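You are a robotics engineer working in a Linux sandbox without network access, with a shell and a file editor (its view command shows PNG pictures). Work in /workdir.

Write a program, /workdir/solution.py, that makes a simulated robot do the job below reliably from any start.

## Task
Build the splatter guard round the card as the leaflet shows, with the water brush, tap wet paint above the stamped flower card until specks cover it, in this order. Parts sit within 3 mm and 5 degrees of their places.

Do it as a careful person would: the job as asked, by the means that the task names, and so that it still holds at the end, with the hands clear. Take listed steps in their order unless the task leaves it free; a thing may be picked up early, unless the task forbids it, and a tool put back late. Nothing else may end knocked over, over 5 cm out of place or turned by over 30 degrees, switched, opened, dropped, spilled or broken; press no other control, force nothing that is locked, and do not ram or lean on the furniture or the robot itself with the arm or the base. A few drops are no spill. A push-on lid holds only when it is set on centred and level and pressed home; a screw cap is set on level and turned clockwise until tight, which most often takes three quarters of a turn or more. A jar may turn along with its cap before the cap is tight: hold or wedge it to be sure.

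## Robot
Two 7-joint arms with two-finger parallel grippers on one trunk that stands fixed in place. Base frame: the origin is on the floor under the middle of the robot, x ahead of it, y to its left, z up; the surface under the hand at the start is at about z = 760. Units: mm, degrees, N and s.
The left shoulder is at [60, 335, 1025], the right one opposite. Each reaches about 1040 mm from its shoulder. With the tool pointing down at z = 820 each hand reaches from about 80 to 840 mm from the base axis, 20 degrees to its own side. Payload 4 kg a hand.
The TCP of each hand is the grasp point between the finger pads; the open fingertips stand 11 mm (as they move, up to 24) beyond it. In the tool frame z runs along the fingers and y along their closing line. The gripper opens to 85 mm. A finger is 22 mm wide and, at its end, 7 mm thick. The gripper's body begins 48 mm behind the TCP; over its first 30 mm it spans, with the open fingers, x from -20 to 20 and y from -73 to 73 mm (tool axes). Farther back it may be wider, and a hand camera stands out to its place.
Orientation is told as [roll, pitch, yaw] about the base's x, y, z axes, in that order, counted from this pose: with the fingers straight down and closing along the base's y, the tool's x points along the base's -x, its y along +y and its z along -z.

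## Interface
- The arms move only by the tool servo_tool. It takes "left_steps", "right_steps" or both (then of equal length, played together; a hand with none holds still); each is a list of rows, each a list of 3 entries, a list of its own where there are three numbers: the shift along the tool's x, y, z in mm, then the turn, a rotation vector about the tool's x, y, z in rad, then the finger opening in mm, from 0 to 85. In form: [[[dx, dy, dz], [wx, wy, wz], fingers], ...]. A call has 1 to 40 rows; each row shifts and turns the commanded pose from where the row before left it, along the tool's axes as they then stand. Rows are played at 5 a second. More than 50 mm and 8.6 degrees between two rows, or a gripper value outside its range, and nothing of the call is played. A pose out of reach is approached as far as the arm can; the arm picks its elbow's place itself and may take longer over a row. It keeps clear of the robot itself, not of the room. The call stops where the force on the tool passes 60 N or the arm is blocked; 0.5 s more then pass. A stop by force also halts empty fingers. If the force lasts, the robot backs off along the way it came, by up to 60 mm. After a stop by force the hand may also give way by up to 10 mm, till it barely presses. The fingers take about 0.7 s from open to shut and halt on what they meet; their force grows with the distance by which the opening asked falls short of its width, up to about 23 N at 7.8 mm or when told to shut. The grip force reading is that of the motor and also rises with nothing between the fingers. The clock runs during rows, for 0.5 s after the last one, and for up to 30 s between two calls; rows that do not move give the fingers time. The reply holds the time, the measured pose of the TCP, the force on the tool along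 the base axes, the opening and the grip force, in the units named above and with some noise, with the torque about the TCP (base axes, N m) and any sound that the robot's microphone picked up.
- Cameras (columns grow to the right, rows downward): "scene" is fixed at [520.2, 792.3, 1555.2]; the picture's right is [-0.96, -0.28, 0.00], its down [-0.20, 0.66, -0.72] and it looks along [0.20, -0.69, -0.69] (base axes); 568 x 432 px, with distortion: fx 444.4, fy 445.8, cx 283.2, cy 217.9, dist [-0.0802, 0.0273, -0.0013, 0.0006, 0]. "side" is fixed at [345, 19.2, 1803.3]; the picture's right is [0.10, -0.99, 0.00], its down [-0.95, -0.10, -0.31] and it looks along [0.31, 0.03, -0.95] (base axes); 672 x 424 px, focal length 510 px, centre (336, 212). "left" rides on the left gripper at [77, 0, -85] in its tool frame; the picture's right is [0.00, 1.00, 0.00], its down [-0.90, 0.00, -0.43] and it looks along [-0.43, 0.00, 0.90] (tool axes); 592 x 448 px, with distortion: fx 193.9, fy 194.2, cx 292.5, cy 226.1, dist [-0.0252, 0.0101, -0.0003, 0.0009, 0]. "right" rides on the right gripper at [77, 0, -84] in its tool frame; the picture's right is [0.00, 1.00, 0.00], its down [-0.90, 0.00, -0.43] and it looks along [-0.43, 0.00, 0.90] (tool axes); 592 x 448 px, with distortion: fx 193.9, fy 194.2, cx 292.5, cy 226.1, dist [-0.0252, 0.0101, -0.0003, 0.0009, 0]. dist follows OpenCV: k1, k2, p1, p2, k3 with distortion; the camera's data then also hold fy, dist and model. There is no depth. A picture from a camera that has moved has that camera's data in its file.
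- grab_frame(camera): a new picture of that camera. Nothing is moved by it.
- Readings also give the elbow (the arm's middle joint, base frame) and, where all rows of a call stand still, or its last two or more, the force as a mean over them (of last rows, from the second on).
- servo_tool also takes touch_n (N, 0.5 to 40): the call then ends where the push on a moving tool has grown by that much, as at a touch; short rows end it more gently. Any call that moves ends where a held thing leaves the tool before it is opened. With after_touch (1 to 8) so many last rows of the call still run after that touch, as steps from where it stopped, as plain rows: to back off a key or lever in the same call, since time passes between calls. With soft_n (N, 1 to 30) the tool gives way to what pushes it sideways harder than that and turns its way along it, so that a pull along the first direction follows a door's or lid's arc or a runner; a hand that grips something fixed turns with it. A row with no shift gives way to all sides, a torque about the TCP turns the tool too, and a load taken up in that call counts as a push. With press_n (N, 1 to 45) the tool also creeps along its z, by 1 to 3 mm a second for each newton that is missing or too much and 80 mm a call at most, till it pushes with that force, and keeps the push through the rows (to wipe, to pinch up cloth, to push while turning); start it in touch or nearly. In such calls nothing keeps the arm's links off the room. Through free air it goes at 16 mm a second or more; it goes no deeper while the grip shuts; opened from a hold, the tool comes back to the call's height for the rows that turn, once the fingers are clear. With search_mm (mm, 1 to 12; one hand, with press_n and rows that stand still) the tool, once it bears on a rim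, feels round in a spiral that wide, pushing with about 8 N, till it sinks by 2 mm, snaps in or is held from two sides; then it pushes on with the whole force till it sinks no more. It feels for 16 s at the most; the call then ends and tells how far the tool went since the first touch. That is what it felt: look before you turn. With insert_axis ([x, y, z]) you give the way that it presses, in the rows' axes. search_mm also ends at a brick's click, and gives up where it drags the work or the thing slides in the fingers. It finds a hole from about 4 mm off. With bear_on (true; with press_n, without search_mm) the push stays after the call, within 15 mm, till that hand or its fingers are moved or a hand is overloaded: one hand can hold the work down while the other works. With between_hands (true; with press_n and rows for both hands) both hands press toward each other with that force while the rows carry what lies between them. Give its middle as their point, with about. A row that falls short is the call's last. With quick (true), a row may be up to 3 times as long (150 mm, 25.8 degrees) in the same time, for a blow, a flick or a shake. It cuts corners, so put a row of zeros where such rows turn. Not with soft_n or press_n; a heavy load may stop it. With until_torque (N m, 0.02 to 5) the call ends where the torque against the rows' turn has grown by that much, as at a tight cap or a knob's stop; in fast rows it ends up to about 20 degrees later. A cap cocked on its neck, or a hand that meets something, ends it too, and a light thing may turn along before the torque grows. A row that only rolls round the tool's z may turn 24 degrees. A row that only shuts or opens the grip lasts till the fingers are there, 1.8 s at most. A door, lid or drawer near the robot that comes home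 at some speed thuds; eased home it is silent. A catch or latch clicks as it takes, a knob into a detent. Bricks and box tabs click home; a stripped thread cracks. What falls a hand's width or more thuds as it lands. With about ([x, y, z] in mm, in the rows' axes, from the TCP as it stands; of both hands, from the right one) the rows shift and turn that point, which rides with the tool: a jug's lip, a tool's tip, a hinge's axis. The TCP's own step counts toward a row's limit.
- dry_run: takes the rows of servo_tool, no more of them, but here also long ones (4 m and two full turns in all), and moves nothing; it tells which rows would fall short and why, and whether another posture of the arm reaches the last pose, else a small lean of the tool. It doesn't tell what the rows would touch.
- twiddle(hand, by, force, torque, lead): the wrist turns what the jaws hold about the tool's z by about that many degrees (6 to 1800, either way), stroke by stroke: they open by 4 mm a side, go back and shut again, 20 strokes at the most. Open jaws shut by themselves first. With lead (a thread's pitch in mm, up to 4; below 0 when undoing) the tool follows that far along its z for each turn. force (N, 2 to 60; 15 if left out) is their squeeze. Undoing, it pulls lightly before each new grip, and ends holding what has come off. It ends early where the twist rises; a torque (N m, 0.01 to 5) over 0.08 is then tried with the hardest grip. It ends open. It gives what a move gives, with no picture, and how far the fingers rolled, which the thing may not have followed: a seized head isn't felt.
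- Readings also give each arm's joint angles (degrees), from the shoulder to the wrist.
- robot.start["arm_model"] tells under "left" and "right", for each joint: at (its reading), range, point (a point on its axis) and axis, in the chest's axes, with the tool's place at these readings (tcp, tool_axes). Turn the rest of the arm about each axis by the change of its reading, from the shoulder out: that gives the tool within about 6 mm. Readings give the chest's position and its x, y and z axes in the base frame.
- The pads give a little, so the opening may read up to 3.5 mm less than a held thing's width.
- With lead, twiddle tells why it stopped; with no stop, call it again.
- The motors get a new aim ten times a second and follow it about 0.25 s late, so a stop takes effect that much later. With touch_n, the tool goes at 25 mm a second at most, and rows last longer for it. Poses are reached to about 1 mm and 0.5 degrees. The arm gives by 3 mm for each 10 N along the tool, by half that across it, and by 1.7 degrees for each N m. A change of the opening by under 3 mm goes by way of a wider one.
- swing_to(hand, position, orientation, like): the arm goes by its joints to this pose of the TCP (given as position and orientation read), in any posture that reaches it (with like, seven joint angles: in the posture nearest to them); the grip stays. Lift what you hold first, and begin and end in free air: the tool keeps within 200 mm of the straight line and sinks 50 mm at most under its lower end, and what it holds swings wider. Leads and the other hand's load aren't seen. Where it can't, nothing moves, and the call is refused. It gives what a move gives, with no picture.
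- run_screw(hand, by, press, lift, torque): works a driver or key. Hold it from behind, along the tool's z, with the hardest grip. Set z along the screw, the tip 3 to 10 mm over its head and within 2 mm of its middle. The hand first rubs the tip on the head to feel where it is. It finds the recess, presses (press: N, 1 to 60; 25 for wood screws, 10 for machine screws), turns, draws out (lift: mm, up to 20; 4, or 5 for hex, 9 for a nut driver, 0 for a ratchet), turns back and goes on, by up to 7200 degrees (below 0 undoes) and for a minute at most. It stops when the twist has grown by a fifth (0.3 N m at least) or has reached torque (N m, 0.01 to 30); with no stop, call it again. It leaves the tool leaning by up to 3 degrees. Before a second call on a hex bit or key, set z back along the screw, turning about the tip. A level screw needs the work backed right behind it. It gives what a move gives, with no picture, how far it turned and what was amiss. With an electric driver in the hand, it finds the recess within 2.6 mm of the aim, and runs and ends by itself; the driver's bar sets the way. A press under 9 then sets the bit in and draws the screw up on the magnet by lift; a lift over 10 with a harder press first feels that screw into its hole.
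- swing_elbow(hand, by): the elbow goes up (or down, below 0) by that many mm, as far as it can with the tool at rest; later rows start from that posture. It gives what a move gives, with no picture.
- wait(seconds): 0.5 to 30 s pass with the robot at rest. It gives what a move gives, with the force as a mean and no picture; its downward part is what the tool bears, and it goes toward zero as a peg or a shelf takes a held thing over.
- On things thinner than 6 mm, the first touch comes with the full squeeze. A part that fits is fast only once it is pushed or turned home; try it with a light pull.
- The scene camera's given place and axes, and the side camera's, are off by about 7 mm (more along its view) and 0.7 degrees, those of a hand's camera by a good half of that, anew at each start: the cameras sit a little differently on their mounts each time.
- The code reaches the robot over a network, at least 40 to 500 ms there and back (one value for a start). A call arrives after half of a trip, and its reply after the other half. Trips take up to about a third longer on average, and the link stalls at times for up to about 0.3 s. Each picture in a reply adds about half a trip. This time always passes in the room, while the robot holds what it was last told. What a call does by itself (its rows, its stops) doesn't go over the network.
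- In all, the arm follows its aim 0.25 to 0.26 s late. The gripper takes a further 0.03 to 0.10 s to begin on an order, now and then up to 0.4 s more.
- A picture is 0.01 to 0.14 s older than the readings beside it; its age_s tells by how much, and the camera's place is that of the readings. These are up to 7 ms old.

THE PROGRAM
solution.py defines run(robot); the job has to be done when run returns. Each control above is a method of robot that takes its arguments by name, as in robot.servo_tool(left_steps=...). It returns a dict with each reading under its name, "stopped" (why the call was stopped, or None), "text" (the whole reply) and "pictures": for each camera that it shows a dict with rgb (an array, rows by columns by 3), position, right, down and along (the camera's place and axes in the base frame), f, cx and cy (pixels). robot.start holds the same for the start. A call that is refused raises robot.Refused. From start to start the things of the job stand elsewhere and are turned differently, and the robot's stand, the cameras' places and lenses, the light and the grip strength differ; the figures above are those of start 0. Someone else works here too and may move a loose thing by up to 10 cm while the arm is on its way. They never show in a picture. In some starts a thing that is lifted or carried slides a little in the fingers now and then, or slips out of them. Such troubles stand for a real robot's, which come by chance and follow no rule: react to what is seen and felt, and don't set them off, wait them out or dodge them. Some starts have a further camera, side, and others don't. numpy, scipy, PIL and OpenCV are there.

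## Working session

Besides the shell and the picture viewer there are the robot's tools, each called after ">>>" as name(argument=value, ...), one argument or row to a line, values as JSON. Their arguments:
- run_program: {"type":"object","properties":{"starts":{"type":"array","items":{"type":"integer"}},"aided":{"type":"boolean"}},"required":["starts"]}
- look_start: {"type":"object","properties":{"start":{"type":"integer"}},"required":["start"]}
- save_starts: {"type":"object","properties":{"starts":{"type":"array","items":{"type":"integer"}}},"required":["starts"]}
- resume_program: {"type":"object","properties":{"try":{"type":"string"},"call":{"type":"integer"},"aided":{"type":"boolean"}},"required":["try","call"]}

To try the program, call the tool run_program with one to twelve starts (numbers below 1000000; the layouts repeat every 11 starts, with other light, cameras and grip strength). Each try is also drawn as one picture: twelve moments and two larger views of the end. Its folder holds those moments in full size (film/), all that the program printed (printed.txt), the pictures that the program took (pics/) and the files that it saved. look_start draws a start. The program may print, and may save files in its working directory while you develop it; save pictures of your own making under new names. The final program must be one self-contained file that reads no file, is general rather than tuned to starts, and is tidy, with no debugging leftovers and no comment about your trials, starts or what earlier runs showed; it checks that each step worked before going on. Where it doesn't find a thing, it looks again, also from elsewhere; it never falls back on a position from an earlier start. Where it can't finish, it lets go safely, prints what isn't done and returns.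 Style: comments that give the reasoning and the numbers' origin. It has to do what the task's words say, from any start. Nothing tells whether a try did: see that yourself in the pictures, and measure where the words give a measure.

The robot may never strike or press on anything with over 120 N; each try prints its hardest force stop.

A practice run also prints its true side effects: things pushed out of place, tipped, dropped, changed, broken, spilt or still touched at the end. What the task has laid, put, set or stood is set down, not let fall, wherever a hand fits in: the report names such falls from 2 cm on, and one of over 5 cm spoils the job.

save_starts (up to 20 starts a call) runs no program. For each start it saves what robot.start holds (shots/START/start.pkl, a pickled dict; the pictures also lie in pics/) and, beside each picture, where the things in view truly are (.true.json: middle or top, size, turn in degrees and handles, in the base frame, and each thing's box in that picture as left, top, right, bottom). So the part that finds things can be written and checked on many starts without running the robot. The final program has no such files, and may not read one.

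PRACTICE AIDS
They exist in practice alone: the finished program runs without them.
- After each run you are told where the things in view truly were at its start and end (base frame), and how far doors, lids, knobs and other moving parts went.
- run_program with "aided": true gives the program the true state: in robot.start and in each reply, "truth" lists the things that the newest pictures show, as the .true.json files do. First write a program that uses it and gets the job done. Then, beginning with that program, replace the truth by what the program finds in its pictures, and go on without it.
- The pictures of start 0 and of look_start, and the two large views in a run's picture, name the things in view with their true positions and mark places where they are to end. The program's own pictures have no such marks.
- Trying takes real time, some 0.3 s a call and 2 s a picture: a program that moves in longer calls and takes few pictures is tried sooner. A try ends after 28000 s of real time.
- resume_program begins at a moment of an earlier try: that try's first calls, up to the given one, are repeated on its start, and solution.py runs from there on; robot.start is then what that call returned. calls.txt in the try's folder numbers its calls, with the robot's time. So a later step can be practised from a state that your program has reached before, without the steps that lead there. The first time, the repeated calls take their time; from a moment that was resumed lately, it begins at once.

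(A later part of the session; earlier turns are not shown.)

```bash
cd /workdir; cat src/30_shape.py src/35_search.py src/40_parts.py
```

```text
# ---------------------------------------------------------------- shapes and their fit to pictures

PLAIN, OUTLINE, DARK = range(3)     # an edge shows anyhow; only as an outline; as the lip of a dark gap


class Shape:
    """A thing as solid boxes (for clearance and hiding) and points along its edges (for fitting)."""

    def __init__(self, name, colour, spacing):
        self.name, self.colour, self.spacing = name, colour, spacing
        self.boxes = np.zeros((0, 2, 3))
        self.cores = np.zeros((0, 2, 3))        # boxes that lie wholly inside it
        self.edges = np.zeros((0, 13))          # point, direction, normals of the two faces, kind

    def skin(self):
        return skin(self.boxes)

    def line(self, a, b, face, other, kind=PLAIN):
        """For a DARK edge, `face` is the lit face and `other` looks into the gap."""
        a, b = np.array(a, float), np.array(b, float)
        n = max(2, int(np.linalg.norm(b - a) / self.spacing + 0.43))
        rows = [np.r_[a + f * (b - a), unit(b - a), face, other, kind] for f in (np.arange(n) + 0.7) / (n + 0.4)]
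        self.edges = np.vstack([self.edges, rows])
        return self

    def solid(self, low, high, inset=(0.05, 0.05, 0.05)):
        low, high = np.minimum(low, high), np.maximum(low, high)
        self.boxes = np.concatenate([self.boxes, [[low, high]]])
        self.cores = np.concatenate([self.cores, [[low + inset, high - inset]]])
        return self

    def prism(self, corners, z0, z1, axes=np.eye(3), kind=PLAIN):
        """The edges of a counter-clockwise polygon drawn out along the third of `axes`."""
        u, v, w = np.array(axes, float)
        ring = [x * u + y * v for x, y in corners]
        normals = [unit(np.cross(b - a, np.cross(u, v))) for a, b in zip(ring, ring[1:] + ring[:1])]
        for i, (a, b) in enumerate(zip(ring, ring[1:] + ring[:1])):
            self.line(a + z1 * w, b + z1 * w, w, normals[i], kind)
            self.line(a + z0 * w, b + z0 * w, -w, normals[i], kind)
            if np.cross(normals[i - 1], normals[i]) @ np.cross(u, v) > 0 and z1 - z0 > 2:
                self.line(a + z0 * w, a + z1 * w, normals[i - 1], normals[i], kind)
        return self

    def block(self, low, high):
        (x0, y0, z0), (x1, y1, z1) = low, high
        return self.solid(low, high).prism([(x0, y0), (x1, y0), (x1, y1), (x0, y1)], z0, z1)

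    def rim(self, centre, axis, radius, hole=False, n=12):
        axis = np.array(axis, float)
        u = np.roll(axis, 1)
        for a in np.arange(n) * 2 * np.pi / n:
            out = np.cos(a) * u + np.sin(a) * np.cross(axis, u)
            row = np.r_[centre + radius * out, np.cross(axis, out), axis, -out if hole else out, DARK if hole else PLAIN]
            self.edges = np.vstack([self.edges, row])
        return self

    def barrel(self, axis, start, end, radius, end_radius=None):
        """A round part on one of the shape's own axes."""
        end_radius = radius if end_radius is None else end_radius
        u, v = np.roll(axis, 1), np.roll(axis, 2)
        for a in np.arange(16) * np.pi / 8:
            left, out, right = (np.cos(b) * u + np.sin(b) * v for b in (a - np.pi / 16, a, a + np.pi / 16))
            self.line(start * axis + radius * out, end * axis + end_radius * out, left, right, OUTLINE)
        wide = max(radius, end_radius)
        inset = (wide - 0.68 * min(radius, end_radius)) * (u + v) + 0.05
        return self.solid(start * axis - wide * (u + v), end * axis + wide * (u + v), inset)

    def square_hole(self, x, y, z, half):
        for u in (X, Y, -X, -Y):
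            middle, along = np.array([x, y, z]) + half * u, half * np.cross(Z, u)
            self.line(middle - along, middle, Z, -u, DARK).line(middle, middle + along, Z, -u, DARK)
        return self


def skin(boxes, spacing=6.0):
    """Points all over the faces of some boxes."""
    points = []
    for low, high in boxes:
        lines = [np.linspace(a, b, int(np.ceil((b - a) / spacing)) + 1) for a, b in zip(low, high)]
        for k in range(3):
            face = [line[[0, -1]] if i == k else line for i, line in enumerate(lines)]
            points.append(np.stack(np.meshgrid(*face), -1).reshape(-1, 3))
    return np.unique(np.vstack(points).round(1), axis=0)


def edges_in_view(shape, T, picture, others=()):
    """The rows of shape.edges that the picture can show, and which of them are outline."""
    e = shape.edges
    origin = apply(inv(T), picture.place)
    toward = unit(origin - e[:, :3])
    first, second = (toward * e[:, 6:9]).sum(1), (toward * e[:, 9:12]).sum(1)
    outline = (first > 0) != (second > 0)
    # A crease beside a face seen almost edge-on melts into the outline next to it.
    crease = np.minimum(first, second) > 0.12
    keep = np.choose(e[:, 12].astype(int), [outline | crease, outline, first > 0.25])
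    keep[keep] = ~ray_hits(origin, e[keep, :3], shape.cores, 0.3)
    points = apply(T, e[:, :3])
    at = picture.project(points)
    keep &= (at > 3).all(1) & (at < np.array(picture.rgb.shape[1::-1]) - 4).all(1)
    for U, boxes in [*picture.hands, *others]:
        back = inv(U)
        keep[keep] = ~ray_hits(apply(back, picture.place), apply(back, points[keep]), boxes, 1.0)
    return e[keep], outline[keep] & (e[keep, 12] != DARK)


def find_edges(shape, T, picture, edges, outline, reach):
    """Search across each edge point, `reach` mm either way.

    Gives the offset found (pixels), its weight, and how the offset changes
    as the point moves (pixels per mm).
    """
    points = apply(T, edges[:, :3])
    at = picture.project(points)
    rates = np.stack([picture.project(points + d) - at for d in (X, Y, Z)], -1)
    dark = edges[:, 12] == DARK
    outward = (edges[:, 9:12] + edges[:, 6:9] * ~dark[:, None]) @ T[:3, :3].T
    along = np.einsum("nij,nj->ni", rates, edges[:, 3:6] @ T[:3, :3].T)
    across = unit(along)[:, ::-1] * [1, -1]
    across *= np.where(np.einsum("ni,nij,nj->n", across, rates, outward) < 0, -1, 1)[:, None]
    rate = np.einsum("ni,nij->nj", across, rates)
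    scale = np.linalg.norm(rate, axis=1)
    wide = np.maximum(reach * scale, 1.5)
    limit = np.ceil(min(wide.max(), 25)) + 2
    steps = np.arange(-limit, limit + 0.1, 0.5)
    line = at[:, None] + steps[:, None] * across[:, None]
    profile = sum(sample(picture.map("channels"), line + k * unit(along)[:, None], cv2.INTER_CUBIC) for k in (-1.2, 0, 1.2)) / 3
    slope = (profile[:, 2:] - profile[:, :-2]) / (profile[..., 0].mean(1)[:, None, None] + 25)
    strength = np.where(dark[:, None], np.maximum(-slope[..., 0], 0), np.linalg.norm(slope, axis=2))
    own = sample(picture.map(shape.colour), line)
    before, here, after = strength[:, 2:-4], strength[:, 3:-3], strength[:, 4:-2]
    inner, outer, steps = own[:, :-8], own[:, 8:], steps[4:-4]
    # An edge counts by its contrast, up to a point, and only with the thing's colour on its inner side.
    worth = ramp(here, 0.012, 0.05) * (0.6 + 0.4 * ramp(here, 0.05, 0.25)) * (here >= before) * (here > after) * inner
    choice = worth * (1 + outline[:, None] * (inner - outer)) * np.exp(-0.8 * (steps / wide[:, None]) ** 2)
    n, best = np.arange(len(at)), (choice * (np.abs(steps) <= wide[:, None])).argmax(1)
    a, b, c = before[n, best], here[n, best], after[n, best]
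    offset = steps[best] + np.clip(0.25 * (c - a) / np.maximum(2 * b - a - c, 1e-9), -0.5, 0.5)
    crowding = np.minimum(np.linalg.norm(along, axis=1) * shape.spacing / 2.5, 1)
    return offset, worth[n, best] * (np.abs(offset) <= wide + 0.5), rate, crowding


def fit(shape, T, pictures, freedom, reaches=(5, 3, 1.5, 1), others=(), axes=None):
    """Move the shape, or a rigid list of (shape, offset), from T onto its edges in the pictures.

    `freedom` holds how far T may be off: along three axes (mm) and about them
    (degrees); the base's axes unless others are given. Returns the pose and the
    share of the edge points in view that lie on an edge.
    """
    parts = shape if isinstance(shape, list) else [(shape, np.eye(4))]
    axes = np.eye(3) if axes is None else axes
    freedom = np.asarray(freedom, float)
    start, v = T, np.zeros(6)
    for reach in reaches:
        found = []
        for picture, (part, place) in itertools.product(pictures, parts):
            rest = [(T @ at, other.cores) for other, at in parts if at is not place]
            edges, outline = edges_in_view(part, T @ place, picture, [*others, *rest])
            if len(edges) > 5:
                offset, worth, rate, crowding = find_edges(part, T @ place, picture, edges, outline, reach)
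                lever = np.radians(np.cross(apply(place, edges[:, :3]) @ T[:3, :3].T, rate))
                found.append(np.column_stack([offset, worth, crowding, rate @ axes, lever @ axes]))
        if not found:
            return start, 0.0
        found = np.vstack(found)
        offset, worth, crowding, J = found[:, 0], found[:, 1], found[:, 2], found[:, 3:] * freedom
        wide = np.maximum(reach * np.linalg.norm(found[:, 3:6], axis=1), 1.5)
        step = np.zeros(6)
        for tight in (1.0, 0.6, 0.4, 0.3, 0.3):
            weight = 2 * worth * crowding / (1 + ((offset - J @ step) / (tight * wide)) ** 2) ** 2
            step = np.linalg.solve(J.T @ (J * weight[:, None]) + np.eye(6), J.T @ (weight * offset) - v)
        v += step
        move = nudge(np.r_[axes @ (v * freedom)[:3], axes @ (v * freedom)[3:]])
        T = pose(start[:3, 3] + move[:3, 3], move[:3, :3] @ start[:3, :3])
    on_edge = ramp(worth, 0.05, 0.4) * ramp(np.abs(offset - J @ step), 1.3, 0.7)
    return T, float(on_edge @ crowding / max(crowding.sum(), 12))


# ---------------------------------------------------------------- searching for things

class Relief:
    """Where several pictures agree on an edge or a colour, in level layers over a part of the table.

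    Each picture is laid onto each layer. Only what truly lies at that height
    comes to the same place from all sides, so shadows and print don't count.
    """

    HEADINGS = 8

    def __init__(self, pictures, low, high, step=2.0):
        self.pictures, self.step = pictures, step
        self.xs, self.ys = np.arange(low[0], high[0], step), np.arange(low[1], high[1], step)
        self.edges = functools.lru_cache(maxsize=None)(self.edges)
        self.colour = functools.lru_cache(maxsize=None)(self.colour)

    def agreed(self, z, name, measure):
        grid = plane_grid(self.xs, self.ys, z)
        total, count = 0, 0
        for picture in self.pictures:
            at = picture.project(grid)
            # A flat line of sight smears the layer and is often blocked.
            steep = (picture.place[2] - z) / np.linalg.norm(grid - picture.place, axis=2)
            weight = (picture.shows(at) * ramp(steep, 0.25, 0.6)).astype(np.float32)
            total, count = total + weight * measure(sample(picture.map(name), at)), count + weight
        return total / np.maximum(count, min(len(self.pictures), 3) / 1.5)

    def edges(self, z):
        def by_heading(plan):
            dx, dy = (cv2.Sobel(plan, -1, *order, scale=1 / 8) for order in ((0, 1), (1, 0)))
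            xx, xy, yy = (dx * dx).mean(2), (dx * dy).mean(2), (dy * dy).mean(2)
            across = [np.sqrt(np.abs(s * s * xx - 2 * s * c * xy + c * c * yy))
                      for c, s, _ in np.float32([bearing(180 * k / self.HEADINGS) for k in range(self.HEADINGS)])]
            return np.array([ramp(a - 1.5 * across[k - self.HEADINGS // 2], 0.005, 0.04) for k, a in enumerate(across)])

        return self.agreed(z, "log", by_heading) ** 2

    def colour(self, z, name):
        return self.agreed(z, name, lambda plan: plan)

    def mean_at(self, layers, points):
        """For each place on the table, the mean of the layers at the points' offsets from it."""
        total = np.zeros((len(self.xs), len(self.ys)), np.float32)
        for layer, (i, j) in zip(layers, np.rint(points[:, :2] / self.step).astype(int)):
            there = layer[max(i, 0):i if i < 0 else None, max(j, 0):j if j < 0 else None]
            total[max(-i, 0):, max(-j, 0):][:there.shape[0], :there.shape[1]] += there
        return total / len(points)

    def likeness(self, shape, T):
        """How well the shape, at the height and turn of T, fits each place."""
        e = shape.edges
        along, first, second = (e[:, k:k + 3] @ T[:3, :3].T for k in (3, 6, 9))
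        on_top = np.choose(e[:, 12].astype(int), [np.maximum(first[:, 2], second[:, 2]) > 0.6,
                                                  first[:, 2] * second[:, 2] < 0, first[:, 2] > 0.6])
        chosen = np.flatnonzero(on_top & (np.abs(along[:, 2]) < 0.75))
        chosen = chosen[np.linspace(0, len(chosen) - 1, min(len(chosen), 48)).astype(int)]
        points = apply(T, e[chosen, :3])
        heights = 3 * np.rint(points[:, 2] / 3)
        ways = np.rint(heading(along[chosen].T) * self.HEADINGS / 180).astype(int) % self.HEADINGS
        score = self.mean_at([self.edges(z)[k] for z, k in zip(heights, ways)], points)
        if shape.colour != "any":
            score *= self.mean_at([self.colour(z, shape.colour) for z in heights[::3]], 0.7 * points[::3]) ** 2
        return score

    def candidates(self, shape, rest, yaws, count):
        """The likeliest (score, pose) of a shape that rests as `rest` does, turned by one of the yaws."""
        best, which = 0, 0
        for yaw in yaws:
            score = self.likeness(shape, turn(Z, yaw) @ rest)
            best, which = np.maximum(best, score), np.where(score > best, yaw, which)
        peaks = np.argwhere((best == ndimage.maximum_filter(best, round(14 / self.step) | 1)) & (best > 0.02))
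        peaks = peaks[np.argsort(-best[tuple(peaks.T)])[:count]]
        return [(float(best[i, j]), level(self.xs[i], self.ys[j], 0, which[i, j]) @ rest) for i, j in peaks]

# ---------------------------------------------------------------- the things, as measured

BOARD_TOP = TABLE + 9
SPAN = 80.0              # from the rail's middle to each post


def post_shape():
    """28 square and 60 tall, a 3.6 groove down each side, a square tenon below, a pin on top."""
    s, half, lip = Shape("post", "wood", 4), 14, 1.8
    for u, v in ((X, Y), (Y, -X), (-X, -Y), (-Y, X)):
        s.solid(lip * (u + v) - 30 * Z, half * (u + v) + 29.4 * Z)
        s.line(half * (u + v) - 30 * Z, half * (u + v) + 28 * Z, u, v)
        for a, b in ((u, v), (v, u)):
            s.line(half * a + lip * b - 30 * Z, half * a + lip * b + 28 * Z, a, -b, DARK)
            for z, up, out, gap in ((-30, -Z, half, lip), (29.6, Z, 13.7, 2.2)):      # the top edges are chamfered
                s.line(out * a + gap * b + z * Z, out * (a + b) + z * Z, up, a)
                s.line(6 * a + gap * b + z * Z, half * a + gap * b + z * Z, up, -b, DARK)
    return s.solid((-5, -5, -30), (5, 5, 30)).block((-4.9, -4.9, -40), (4.9, 4.9, -30)).barrel(Z, 30, 39, 4).barrel(Z, 39, 43, 4, 3)


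def board_shape():
    """The parts board: two post holders, slotted blocks for three panels, two cradles for the rod."""
    s = Shape("board", "wood", 7).block((-115, -115, -9), (115, 115, 0))
    for side in (1, -1):
        s.block((70 * side - 16, -34, 0), (70 * side + 16, -2, 12)).rim([70 * side, -18, 12], Z, 5.4, hole=True)
        s.solid((60 * side - 4, -111, 0), (60 * side + 4, -90, 18), (1, 1, 5))
        for y in (100, 62, 24):
            s.solid((45 * side - 10, y - 9, 0), (45 * side + 10, y + 9, 14))
    return s


def long_panel_shape():
    """208 by 73; at +x a tongue that passes over the rail, near -x the notch for the rod."""
    outline = [(-104, -36.5), (96, -36.5), (96, -21.5), (104, -21.5), (104, 36.5),
               (-64.2, 36.5), (-64.2, 18), (-75.2, 18), (-75.2, 36.5), (-104, 36.5)]
    s = Shape("long panel", "any", 5).prism(outline, -1.5, 1.5, (X, Z, Y))
    return s.solid((-104, -1.5, -36.5), (96, 1.5, 18)).solid((-64, -1.5, -21.5), (104, 1.5, 36.5)).solid((-104, -1.5, 17), (-75, 1.5, 36.5))


# The rail's frame is the guard's: on its top face, x away from the card, y along it.
RAIL = Shape("rail", "teal", 5).block((-14, -97, -14), (14, 97, 0)).square_hole(0, SPAN, 0, 5.1).square_hole(0, -SPAN, 0, 5.1)
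POST = post_shape()
SHORT = Shape("short panel", "any", 4).block((-74.5, -1.5, -29.5), (74.5, 1.5, 29.5))
LONG = long_panel_shape()
BRACE = Shape("brace", "wood", 5).block((-97, -12, -5), (97, 12, 5))
for end, face in itertools.product((SPAN, -SPAN), (Z, -Z)):
    BRACE.rim(end * X + 5 * face, face, 4.25, hole=True)
ROD = Shape("rod", "any", 5).barrel(X, -92, 92, 5).barrel(X, 92, 104, 9).barrel(X, -104, -92, 9)
for end in (X, -X):
    ROD.rim(103.5 * end, end, 8.5).rim(92 * end, -end, 8.5)
BRUSH = Shape("brush", "any", 4).barrel(X, -52, 62, 6.5).barrel(X, 62, 80, 6.5, 5).barrel(X, 80, 95, 5, 2).rim(-52 * X, -X, 5.5)
BOARD = board_shape()
CARD = Shape("card", "any", 6).block((-108, -44.5, -0.4), (108, 44.5, 0))
PALETTE = Shape("palette", "any", 5).block((-85.5, -40.5, -16), (85.5, 40.5, 0))
JAR = Shape("jar", "any", 5).rim([0, 0, 82], Z, 29.6, n=36).solid((-35, -20, 0), (35, 20, 82)).solid((-20, -35, 0), (20, 35, 82)).solid((-29, -29, 0), (29, 29, 82))
# The leaflet stands just behind the rail and leans back by 17 degrees.
LEAFLET = Shape("leaflet", "any", 5).solid((0, -135, 0), (1, 295, 292))
BEHIND_RAIL = shift(23, 0, -14) @ turn(Y, 17)

# Where the leaflet has the parts, in the rail's frame.
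PLACES = {
    "left post": shift(0, SPAN, 30),
    "right post": shift(0, -SPAN, 30),
    "back": level(0, 0, 29.5, 90),
    "left side": shift(-110.3, SPAN, 22.5),
    "right side": shift(-110.3, -SPAN, 22.5),
    "top": level(0, 0, 65, 90),
    "bar": level(-180, 0, 45.5, 90),
}
```

```bash
cd /workdir; cat src/50_arms.py src/55_grasps.py
```

```text
# ---------------------------------------------------------------- moving the arms

HOLD = None                 # in a list of waypoints: a row that stands still
REST = [HOLD, HOLD]         # lets the arm come to rest, so that its reading fits the next picture
OTHER = {"left": "right", "right": "left"}
UPPER_ARM, FOREARM = 421.0, 314.0       # from the arm model


def middle_twist(hand, T):
    """The twist that has the last joint mid-range: the forearm's heading, elbow a little outward."""
    return heading(T[:3, 3] - WRIST * T[:3, 2] - SHOULDER[hand]) + (-20 if hand == "left" else 20)


def strain(hand, T):
    """How awkward a tool pose is for the arm: about 0 if easy, over 1 near a joint's end."""
    wrist = T[:3, 3] - WRIST * T[:3, 2] - SHOULDER[hand]
    d = np.linalg.norm(wrist)
    if not 270 < d < 728 or wrist[0] < 60:
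        return 100.0
    along = (UPPER_ARM ** 2 - FOREARM ** 2 + d ** 2) / (2 * d)
    w = wrist / d
    up = unit(Z - w * w[2])
    swing = np.radians([-50, -25, 0, 25, 50])[:, None]
    elbow = along * w + np.sqrt(UPPER_ARM ** 2 - along ** 2) * (np.cos(swing) * up + np.sin(swing) * np.cross(w, up))
    bend = np.degrees(np.arccos(np.clip(unit(wrist - elbow) @ T[:3, 2], -1, 1))).min()     # joint 6 ends at 117
    twist = abs(wrap(lean_and_twist(T)[1] - middle_twist(hand, T)))                           # joint 7 at 175
    ends = np.array([(d - 620) / 95, (400 - d) / 105, (bend - 70) / 40, (twist - 50) / 105])
    return float(np.maximum(ends, 0).max() ** 3)


class Arms:
    """Turns lists of waypoints into servo rows. A waypoint is a pose, a finger opening or HOLD."""

    def __init__(self, robot):
        self.robot, self.last = robot, robot.start
        self.eyes = {hand: Eye() for hand in OTHER}
        self.aim = {hand: self.measured(hand) for hand in OTHER}
        self.order = {hand: min(85.0, self.opening(hand)) for hand in OTHER}
        self.twist = {hand: self.unwound(hand, self.aim[hand]) for hand in OTHER}

    def measured(self, hand):
        axes = Rotation.from_euler("xyz", self.last[hand + "_orientation"], degrees=True).as_matrix()
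        return pose(self.last[hand + "_position"], axes @ np.diag([-1.0, 1.0, -1.0]))

    def opening(self, hand):
        return max(float(self.last[hand + "_gripper_width"]), 0.0)

    def force(self, hand):
        return np.array(self.last[hand + "_force"], float)

    @staticmethod
    def unwound(hand, T):
        middle = middle_twist(hand, T)
        return middle + wrap(lean_and_twist(T)[1] - middle)

    def path(self, hand, way, step=45.0, swing=8.0):
        """Pose, twist and opening along the waypoints, at most `step` mm and `swing` degrees apart."""
        path = [(self.aim[hand], self.twist[hand], self.order[hand])]
        for goal in way:
            T, twist, opening = path[-1]
            if np.ndim(goal) == 0:
                path.append((T, twist, opening if goal is HOLD else float(goal)))
                continue
            (lean, now), (new_lean, new) = lean_and_twist(T), lean_and_twist(goal)
            now = twist + wrap(now - twist)
            by = wrap(new - now) if abs(wrap(new - now)) < 12 else self.unwound(hand, goal) - now
            n = int(np.ceil(max(apart(T, goal)[0] / step, np.hypot(np.linalg.norm(new_lean - lean), by) / swing, 1)))
            while True:
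                shares = np.arange(1, n + 1) / n
                poses = [leaning(T[:3, 3] + f * (goal - T)[:3, 3], lean + f * (new_lean - lean), now + f * by) for f in shares]
                if max(apart(a, b)[1] for a, b in zip([T] + poses, poses)) <= swing + 0.3:
                    break
                n += 1
            path += [(U, now + f * by, opening) for U, f in zip(poses, shares)]
        return path

    @staticmethod
    def rows(path):
        steps = [as_nudge(inv(a[0]) @ b[0]) for a, b in zip(path, path[1:])]
        return [[s[:3].tolist(), np.radians(s[3:]).tolist(), end[2]] for s, end in zip(steps, path[1:])]

    def reaches(self, hand, way):
        """Ask the robot whether it can follow the waypoints."""
        rows = self.rows(self.path(hand, way, 150, 25))[:40]
        try:
            return "fall short" not in self.robot.dry_run(**{hand + "_steps": rows})["text"]
        except self.robot.Refused:
            return True

    def go_both(self, ways, step=45.0, swing=8.0, **options):
        """Play the hands' waypoints together; returns why they were stopped, or None."""
        plans = {}
        for hand, way in ways.items():
            path = self.path(hand, way, step, swing)
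            plans[hand] = self.rows(path)
            self.aim[hand], self.twist[hand], self.order[hand] = path[-1]
        count = max(map(len, plans.values()))
        for hand, rows in plans.items():
            rows += [[[0, 0, 0], [0, 0, 0], self.order[hand]]] * (count - len(rows))
        for first in range(0, count, 40):
            self.last = self.robot.servo_tool(**{h + "_steps": rows[first:first + 40] for h, rows in plans.items()}, **options)
            if self.last["stopped"]:
                break
        if self.last["stopped"] or "out of reach" in self.last["text"]:
            for hand in plans:
                self.resync(hand)
        elif not options:
            # Each move ends some 0.7 mm off at random, and the sum of the rows drifts: follow the mean.
            for hand in plans:
                if len(ways[hand]) > 1 and ways[hand][-1] is HOLD and np.linalg.norm(self.force(hand)) < 2.5:
                    self.aim[hand] = self.aim[hand] @ nudge(0.35 * as_nudge(inv(self.aim[hand]) @ self.measured(hand)))
        return self.last["stopped"]

    def go(self, hand, *way, **options):
        return self.go_both({hand: way}, **options)

    def resync(self, hand):
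        """Count the next steps from where the tool is, not from where it was sent."""
        self.aim[hand] = self.measured(hand)
        twist = self.twist[hand] + wrap(lean_and_twist(self.aim[hand])[1] - self.twist[hand])
        self.twist[hand] = twist if abs(twist - self.twist[hand]) < 20 else self.unwound(hand, self.aim[hand])
        return self.aim[hand]

    def step(self, hand, by, *after, **options):
        return self.go(hand, shift(*by) @ self.aim[hand], *after, **options)

    def touch(self, hand, by, newtons, speed=6.0):
        """Move until something pushes back; a stop comes 0.25 s late, so the speed sets the overshoot."""
        start = self.aim[hand]
        stopped = self.step(hand, by, step=speed / 5, touch_n=newtons)
        if stopped:     # the robot leaves its aim on the line, as far along as the tool got
            self.aim[hand] = shift(*(unit(by) * (unit(by) @ (self.measured(hand) - start)[:3, 3]))) @ start
        return stopped is not None

    def look(self, hand):
        data = self.robot.grab_frame(camera=hand)["pictures"][hand]
        hands = [(self.measured(hand), finger_boxes(self.opening(hand))),
                 (self.measured(OTHER[hand]), hand_boxes(self.opening(OTHER[hand]), 4))]
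        return Picture(data, self.eyes[hand], self.opening(hand), hands, self.measured(hand) @ CAMERA)


def viewing(target, distance, tilt=0.0, toward=0.0, twist=0.0):
    """The tool pose with this lean and twist whose camera looks at the target from that far."""
    T = tool((0, 0, 0), tilt, toward, twist)
    return shift(*(target - apply(T @ CAMERA, [0, 0, distance]))) @ T


def gap(T, boxes, points):
    """The least distance from the points to boxes that stand at pose T; below 0 where one is inside."""
    local = apply(inv(T), points)
    local = local[((local > boxes[:, 0].min(0) - 40) & (local < boxes[:, 1].max(0) + 40)).all(1)].astype(np.float32)
    least = 40.0
    for low, high in boxes.astype(np.float32):
        out = np.maximum(low - local, local - high)
        out = out[(out[:, 0] < least) & (out[:, 1] < least) & (out[:, 2] < least)]
        if len(out):
            least = min(least, (np.linalg.norm(np.maximum(out, 0), axis=1) + np.minimum(out.max(1), 0)).min())
    return float(least)


def lowest(T, boxes):
    return float((T[2, 3] + np.minimum(boxes[:, 0] * T[2, :3], boxes[:, 1] * T[2, :3]).sum(1)).min())


# ---------------------------------------------------------------- ways to hold each part

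# T is the tool's pose in the thing's frame. `twin` is a turn that leaves the
# thing looking the same; T is `twin` times `plain`, and `plain` is how the
# hand sits once the thing's frame has been renamed by that turn.
Grasp = collections.namedtuple("Grasp", "T width opening cost plain twin final")


def grasps(twins, holds):
    """All variants of the holds (place, along, closing, width, cost, may it set the part in)."""
    plains = [(jaws(place, along, side * closing), *rest) for place, along, closing, *rest in holds for side in (1, -1)]
    return [Grasp(twin @ T, width, min(width + 16, 85), cost, T, twin, final) for T, width, cost, final in plains for twin in twins]


def slant(degrees, toward=X):
    return np.sin(np.radians(degrees)) * toward - np.cos(np.radians(degrees)) * Z


def tips_at(place, along, width):
    return np.array(place, float) - fingertip(width) * along


def post_holds():
    for tilt, height in itertools.product((0, 20, 32, 45, 60, 75, 90, 110, 130), (12, -12)):
        yield height * Z - 4 * slant(tilt), slant(tilt), Y, 28, abs(tilt - 32) / 90 + 0.3 * (height < 0), tilt <= 60


def panel_holds(width, places, short):
    half = width / 2
    for x, tilt, depth in itertools.product(places, (-45, -30, -15, 0, 15, 25, 35, 45), (26, 18)):
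        # By the faces, with the lowest corner of the pads that far under the top edge.
        tips = (x, 0, half - depth + 11 * abs(np.sin(np.radians(tilt))))
        cost = abs(tilt) / 150 + abs(x) / 300 + (26 - depth) / 30
        yield tips_at(tips, slant(tilt), 3), slant(tilt), Y, 3, cost, not short
    for x, face in itertools.product(places, (Y, -Y)):
        # By the long edges: with the very tips from the table, or well within the pads.
        yield tips_at((x, 0, 0), face, width), face, Z, width, 1.0, False
        yield tips_at(x * X + 12 * face, face, width), face, Z, width, abs(x) / 200, short and x == 0


def brace_holds():
    for x, tilt in itertools.product((-70, -45, 0, 45, 70), (-30, -15, 0, 15, 30)):
        corner, cost = 11 * abs(np.sin(np.radians(tilt))), abs(tilt) / 60 + abs(x) / 200
        yield tips_at((x, 0, corner - 3.5), slant(tilt), 24), slant(tilt), Y, 24, cost, False
        along = turn(X, -90)[:3, :3] @ slant(tilt)
        yield tips_at((x, corner - 10, 0), along, 10), along, Z, 10, cost, False
    # Only a slanted hand reaches the pins. It holds the brace level across two opposite edges.
    along = unit([0, -10, -24])
    yield tips_at(13 * along, along, 26), along, unit([0, -24, 10]), 26, 0, True


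def round_holds(places, width, depth):
    for x, tilt in itertools.product(places, (-40, -20, 0, 20, 40)):
        tips = (x, 0, 11 * abs(np.sin(np.radians(tilt))) - depth)
        yield tips_at(tips, slant(tilt), width), slant(tilt), Y, width, abs(tilt) / 80 + abs(x) / 200, abs(x) < 10


FLIPS = [np.eye(4), turn(X, 180), turn(Y, 180), turn(Z, 180)]
ROLLS = [turn(X, a) for a in range(0, 360, 20)]
GRASPS = {
    POST: grasps([turn(Z, a) for a in range(0, 360, 90)], post_holds()),
    SHORT: grasps(FLIPS, panel_holds(59, (-50, 0, 50), True)),
    LONG: grasps(FLIPS[:1], panel_holds(73, (-40, 10, 40, 70), False)),
    BRACE: grasps(FLIPS, brace_holds()),
    ROD: grasps(ROLLS, round_holds((-35, 0, 35, 70), 10, 10)),
    BRUSH: grasps(ROLLS, round_holds((-25, 5, 55), 13, 5)),
}
```

```bash
cd /workdir; cat src/60_bench.py
```

```text
# ---------------------------------------------------------------- handling things

class Thing:
    """A shape at pose T: in the base frame, or in the tool frame of the hand that holds it."""

    def __init__(self, shape, T):
        self.shape, self.T = shape, T
        self.hand = self.grasp = None


@functools.lru_cache(maxsize=None)
def hand_skin(opening):
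    return skin(hand_boxes(opening), 11.0)


def meeting(left, right, spot):
    """Cost and pose of a thing at which the two hands can both have their grasp on it."""
    if min(gap(left.T @ shift(z=-a), hand_boxes(left.opening), apply(right.T @ shift(z=-b), hand_skin(right.opening)))
           for a, b in ((0, 0), (35, 0), (0, 35))) < 10:
        return np.inf, None
    # The hands point at each other across the robot's middle, and both a little ahead or down.
    own = jaws((0, 0, 0), left.T[:3, 2] + right.T[:3, 2] + 0.01 * left.T[:3, 0], right.T[:3, 2] - left.T[:3, 2])
    best = np.inf, None
    for pitch, roll, ahead in itertools.product((0, 30, 60), (-25, 0, 25), (0, 70)):
        H = shift(*spot) @ shift(ahead) @ turn(X, roll) @ jaws((0, 0, 0), slant(pitch), Y) @ inv(own)
        cost = strain("left", H @ left.T) + strain("right", H @ right.T) + ahead / 700
        cost += sum(10 * max((H @ g.T)[2, 2] + 0.2, 0) for g in (left, right))     # no hand from below
        best = min(best, (cost, H), key=first)
    return best


def first(items):
    return items[0]


class Bench(Arms):
    """The arms among the things on the table."""

    def __init__(self, robot):
        super().__init__(robot)
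        self.things = []
        self.rail = self.board = None

    def add(self, shape, T):
        self.things.append(Thing(shape, T))
        return self.things[-1]

    def where(self, thing):
        return self.measured(thing.hand) @ thing.T if thing.hand else thing.T

    def load(self, hand):
        return next((thing for thing in self.things if thing.hand == hand), None)

    def floor(self, place):
        if self.board and np.abs(apply(inv(self.board.T), place)[:2]).max() < 115:
            return BOARD_TOP
        x, y, _ = apply(inv(self.home), place)
        return MAT if x > -304 and y > -234 else TABLE

    def screens(self, *but):
        """What may hide a thing from a camera."""
        return [(self.where(t), t.shape.cores) for t in self.things if t not in but and t.shape is not LEAFLET]

    # ------------------------------------------------------------ keeping clear

    def obstacles(self, hand, *but, other_hand=True):
        clouds = [apply(self.where(t), t.shape.skin) for t in self.things
                  if t not in but and (t.hand is None or t.hand != hand and other_hand)]
        if other_hand:
            clouds.append(apply(self.aim[OTHER[hand]], hand_skin(round(self.opening(OTHER[hand])))))
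        return np.vstack(clouds)

    def room(self, T, opening, points, load=None):
        bodies = [(T, hand_boxes(opening))] + ([(T @ load.T, load.shape.boxes)] if load else [])
        return min(min(gap(U, boxes, points), lowest(U, boxes) - self.floor(U[:3, 3])) for U, boxes in bodies)

    def route(self, hand, goal):
        """The lowest way to the goal that stays 15 clear of everything, or as clear as its ends are."""
        start, points, load = self.aim[hand], self.obstacles(hand), self.load(hand)
        opening = self.opening(hand) if load else self.order[hand]
        ends = [(T[:3, 3], self.room(T, opening, points, load)) for T in (start, goal)]
        best = -np.inf, None
        for up, back in ((None, 0), (0, 0), (30, 0), (60, 0), (30, 80), (100, 0), (100, 80), (60, 160), (150, 0), (150, 160)):
            way = [goal]
            if up is not None:
                top, near = max(start[2, 3], goal[2, 3]) + up, max(start[0, 3], goal[0, 3]) - back
                way = [shift(min(near - T[0, 3], 0), 0, top - T[2, 3]) @ T for T in (start, goal)] + way
            spare = np.inf
            for T, _, _ in self.path(hand, way, 25, 8)[1:]:
                need = min([15] + [room - 1 + 0.1 * np.linalg.norm(T[:3, 3] - at) for at, room in ends])
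                spare = min(spare, self.room(T, opening, points, load) - need, 3 - min(strain(hand, T), 10))
                if spare <= best[0]:
                    break
            best = max(best, (spare, way), key=first)
            if spare >= 0:
                break
        if best[0] < -12:
            raise Trouble(f"the {hand} hand has no clear way")
        return best[1]

    def move(self, hand, *way, **options):
        """A move that nothing should stop."""
        stopped = self.go(hand, *way, **options)
        self.check_hold(hand)
        if stopped:
            raise Trouble(f"the {hand} hand was stopped: {stopped}")

    def travel(self, hand, goal, opening=None):
        self.move(hand, *self.route(hand, goal), *([] if opening is None else [opening]), *REST)

    def settle(self, hand, goal, tolerance=0.7):
        """Each move ends a little off, so repeat it until the fingers stand evenly round the goal."""
        for _ in range(4):
            off = np.abs(apply(inv(goal), self.measured(hand)[:3, 3]))
            if off[1] < tolerance and off.max() < 2 * tolerance:
                break
            self.move(hand, goal, *REST)

    def check_hold(self, hand):
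        thing = self.load(hand)
        if thing and self.order[hand] < thing.grasp.width and self.opening(hand) < max(thing.grasp.width - 6, 0.7):
            thing.T, thing.hand = self.where(thing), None
            raise Trouble(f"the {thing.shape.name} left the {hand} hand")

    # ------------------------------------------------------------ choosing grasps

    def fitness(self, hand, T, grasp, points, lift):
        """The cost of standing at T with this grasp, coming in along the fingers and going up; inf if it can't."""
        if T[2, 2] > 0.05 or lowest(T, hand_boxes(grasp.width)) < self.floor(T[:3, 3]) + 0.5:
            return np.inf
        cost = max(strain(hand, T), strain(hand, shift(z=lift) @ T))
        if cost > 1.3:
            return np.inf
        boxes = hand_boxes(grasp.opening, 3)
        room = min(gap(T @ shift(z=-back), boxes, points) for back in (0, 25, 55))
        return cost + grasp.cost + max(8 - room, 0) / 5 if room > 1 else np.inf

    def pick_cost(self, hand, thing, grasp, points):
        """Where other things stand close, the fingers go in less wide open."""
        best = np.inf, grasp
        for play, extra in ((7, 0.8), (11, 0.3), (16, 0)):
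            grasp = grasp._replace(opening=min(grasp.width + play, 85))
            cost = self.fitness(hand, thing.T @ grasp.T, grasp, points, 60) + extra
            if cost >= best[0]:
                break
            best = cost, grasp
        return best

    def spot(self):
        """Where things change hands: low over the free table in front of the mat."""
        return np.array([500.0, self.home[1, 3] - 170, 900.0])

    def plan(self, thing, ends):
        """The cheapest chain of (hand, grasp) that leaves the thing in the left hand.

        `ends` gives the cost of each grasp for what is to be done next.
        """
        def cheapest(costs, n):
            return sorted((c for c in costs if c[0] < np.inf), key=first)[:n]

        every = GRASPS[thing.shape]
        final = {id(g.plain): ends(g) if g.final else np.inf for g in {id(g.plain): g for g in every}.values()}
        starts = {hand: [] for hand in OTHER}
        if thing.hand:
            starts[thing.hand] = [(0.0, thing.grasp._replace(T=inv(thing.T), twin=np.eye(4)))]
        else:
            points = self.obstacles("left", thing, other_hand=False)
            points = points[points[:, 2] > self.floor(thing.T[:3, 3]) + 0.5]
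            starts = {hand: cheapest([self.pick_cost(hand, thing, g, points) for g in every], 40) for hand in OTHER}
        finals = cheapest([(final[id(g.plain)], g) for g in every], 18)
        chains = [(cost + final[id(g.plain)], [("left", g)]) for cost, g in starts["left"]]
        if not any(cost < 2 for cost, _ in chains):
            chains += [(a + b + 1.5 + meeting(last, g, self.spot())[0], [("right", g), ("left", last)])
                       for a, g in starts["right"][:16] for b, last in finals]
        if not cheapest(chains, 1):
            for a, g in starts["left"][:4]:
                for b, between in cheapest([(m.cost + meeting(g, m, self.spot())[0], m) for m in every], 6):
                    chains += [(a + b + c + meeting(last, between, self.spot())[0],
                                [("left", g), ("right", between), ("left", last)]) for c, last in finals]
        if not cheapest(chains, 1) or cheapest(chains, 1)[0][0] > 50:
            raise Trouble(f"no hand can get at the {thing.shape.name}")
        return cheapest(chains, 1)[0][1][bool(thing.hand):]

    # ------------------------------------------------------------ taking hold

    def refit(self, thing, pictures, freedom, reaches=(5, 3, 1.5, 1)):
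        T, score = fit(thing.shape, self.where(thing), pictures, freedom, reaches, self.screens(thing))
        log("  refit", thing.shape.name, brief(T), "moved", as_nudge(inv(self.where(thing)) @ T), "score", score)
        if score > 0.4:
            thing.T = inv(self.measured(thing.hand)) @ T if thing.hand else T
        return score > 0.4

    def take(self, hand, thing, grasp):
        """Close the hand round a thing that lies still or is held out by the other hand."""
        giver = thing.hand
        self.travel(hand, self.where(thing) @ grasp.T @ shift(z=-55), grasp.opening)
        self.refit(thing, [self.look(h) for h in (hand, giver) if h], (3, 3, 3, 2, 2, 2) if giver else (3, 3, 0.3, 0.2, 0.2, 3))
        T = self.where(thing) @ grasp.T
        self.move(hand, T @ shift(z=-40), T, *REST, step=12)
        self.settle(hand, T)
        stood = self.measured(hand)
        self.move(hand, 0, 0)
        if not grasp.width - 4.5 < self.opening(hand) < grasp.width + 3:
            self.move(hand, grasp.opening, T @ shift(z=-55), step=12)
            raise Trouble(f"the fingers missed the {thing.shape.name}")
        # The pads centre and square the thing; along them it stays as it stood.
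        thing.T = nudge(as_nudge(inv(stood) @ T) * [1, 0, 1, 0, 1, 0]) @ inv(grasp.plain)
        thing.hand, thing.grasp = hand, grasp
        if giver:
            self.move(giver, self.opening(giver) + 16, HOLD, self.aim[giver] @ shift(z=-70), step=15)

    def fetch(self, thing, ends):
        """Get the thing into the left hand, by way of the right one if need be."""
        for hand, grasp in self.plan(thing, ends):
            log("take", hand, thing.shape.name, brief(grasp.plain), grasp.width)
            if thing.hand:
                held = thing.grasp._replace(T=inv(thing.T))
                H = meeting(*((grasp, held) if hand == "left" else (held, grasp)), self.spot())[1]
                if H is None:
                    raise Trouble(f"the {thing.shape.name} sits badly in the hand")
                self.park(hand)
                self.travel(thing.hand, H @ held.T)
                self.take(hand, thing, grasp)
            else:
                self.park(OTHER[hand])
                self.take(hand, thing, grasp)
                self.move(hand, shift(z=20) @ self.aim[hand], step=6)

    def park(self, hand):
        """Out of the other hand's way, on the hand's own side."""
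        side = 1 if hand == "left" else -1
        if side * self.aim[hand][1, 3] < 380:
            self.travel(hand, tool((480, 430 * side, 1000), 10, 0, self.twist[hand].clip(-90, 90)))
```

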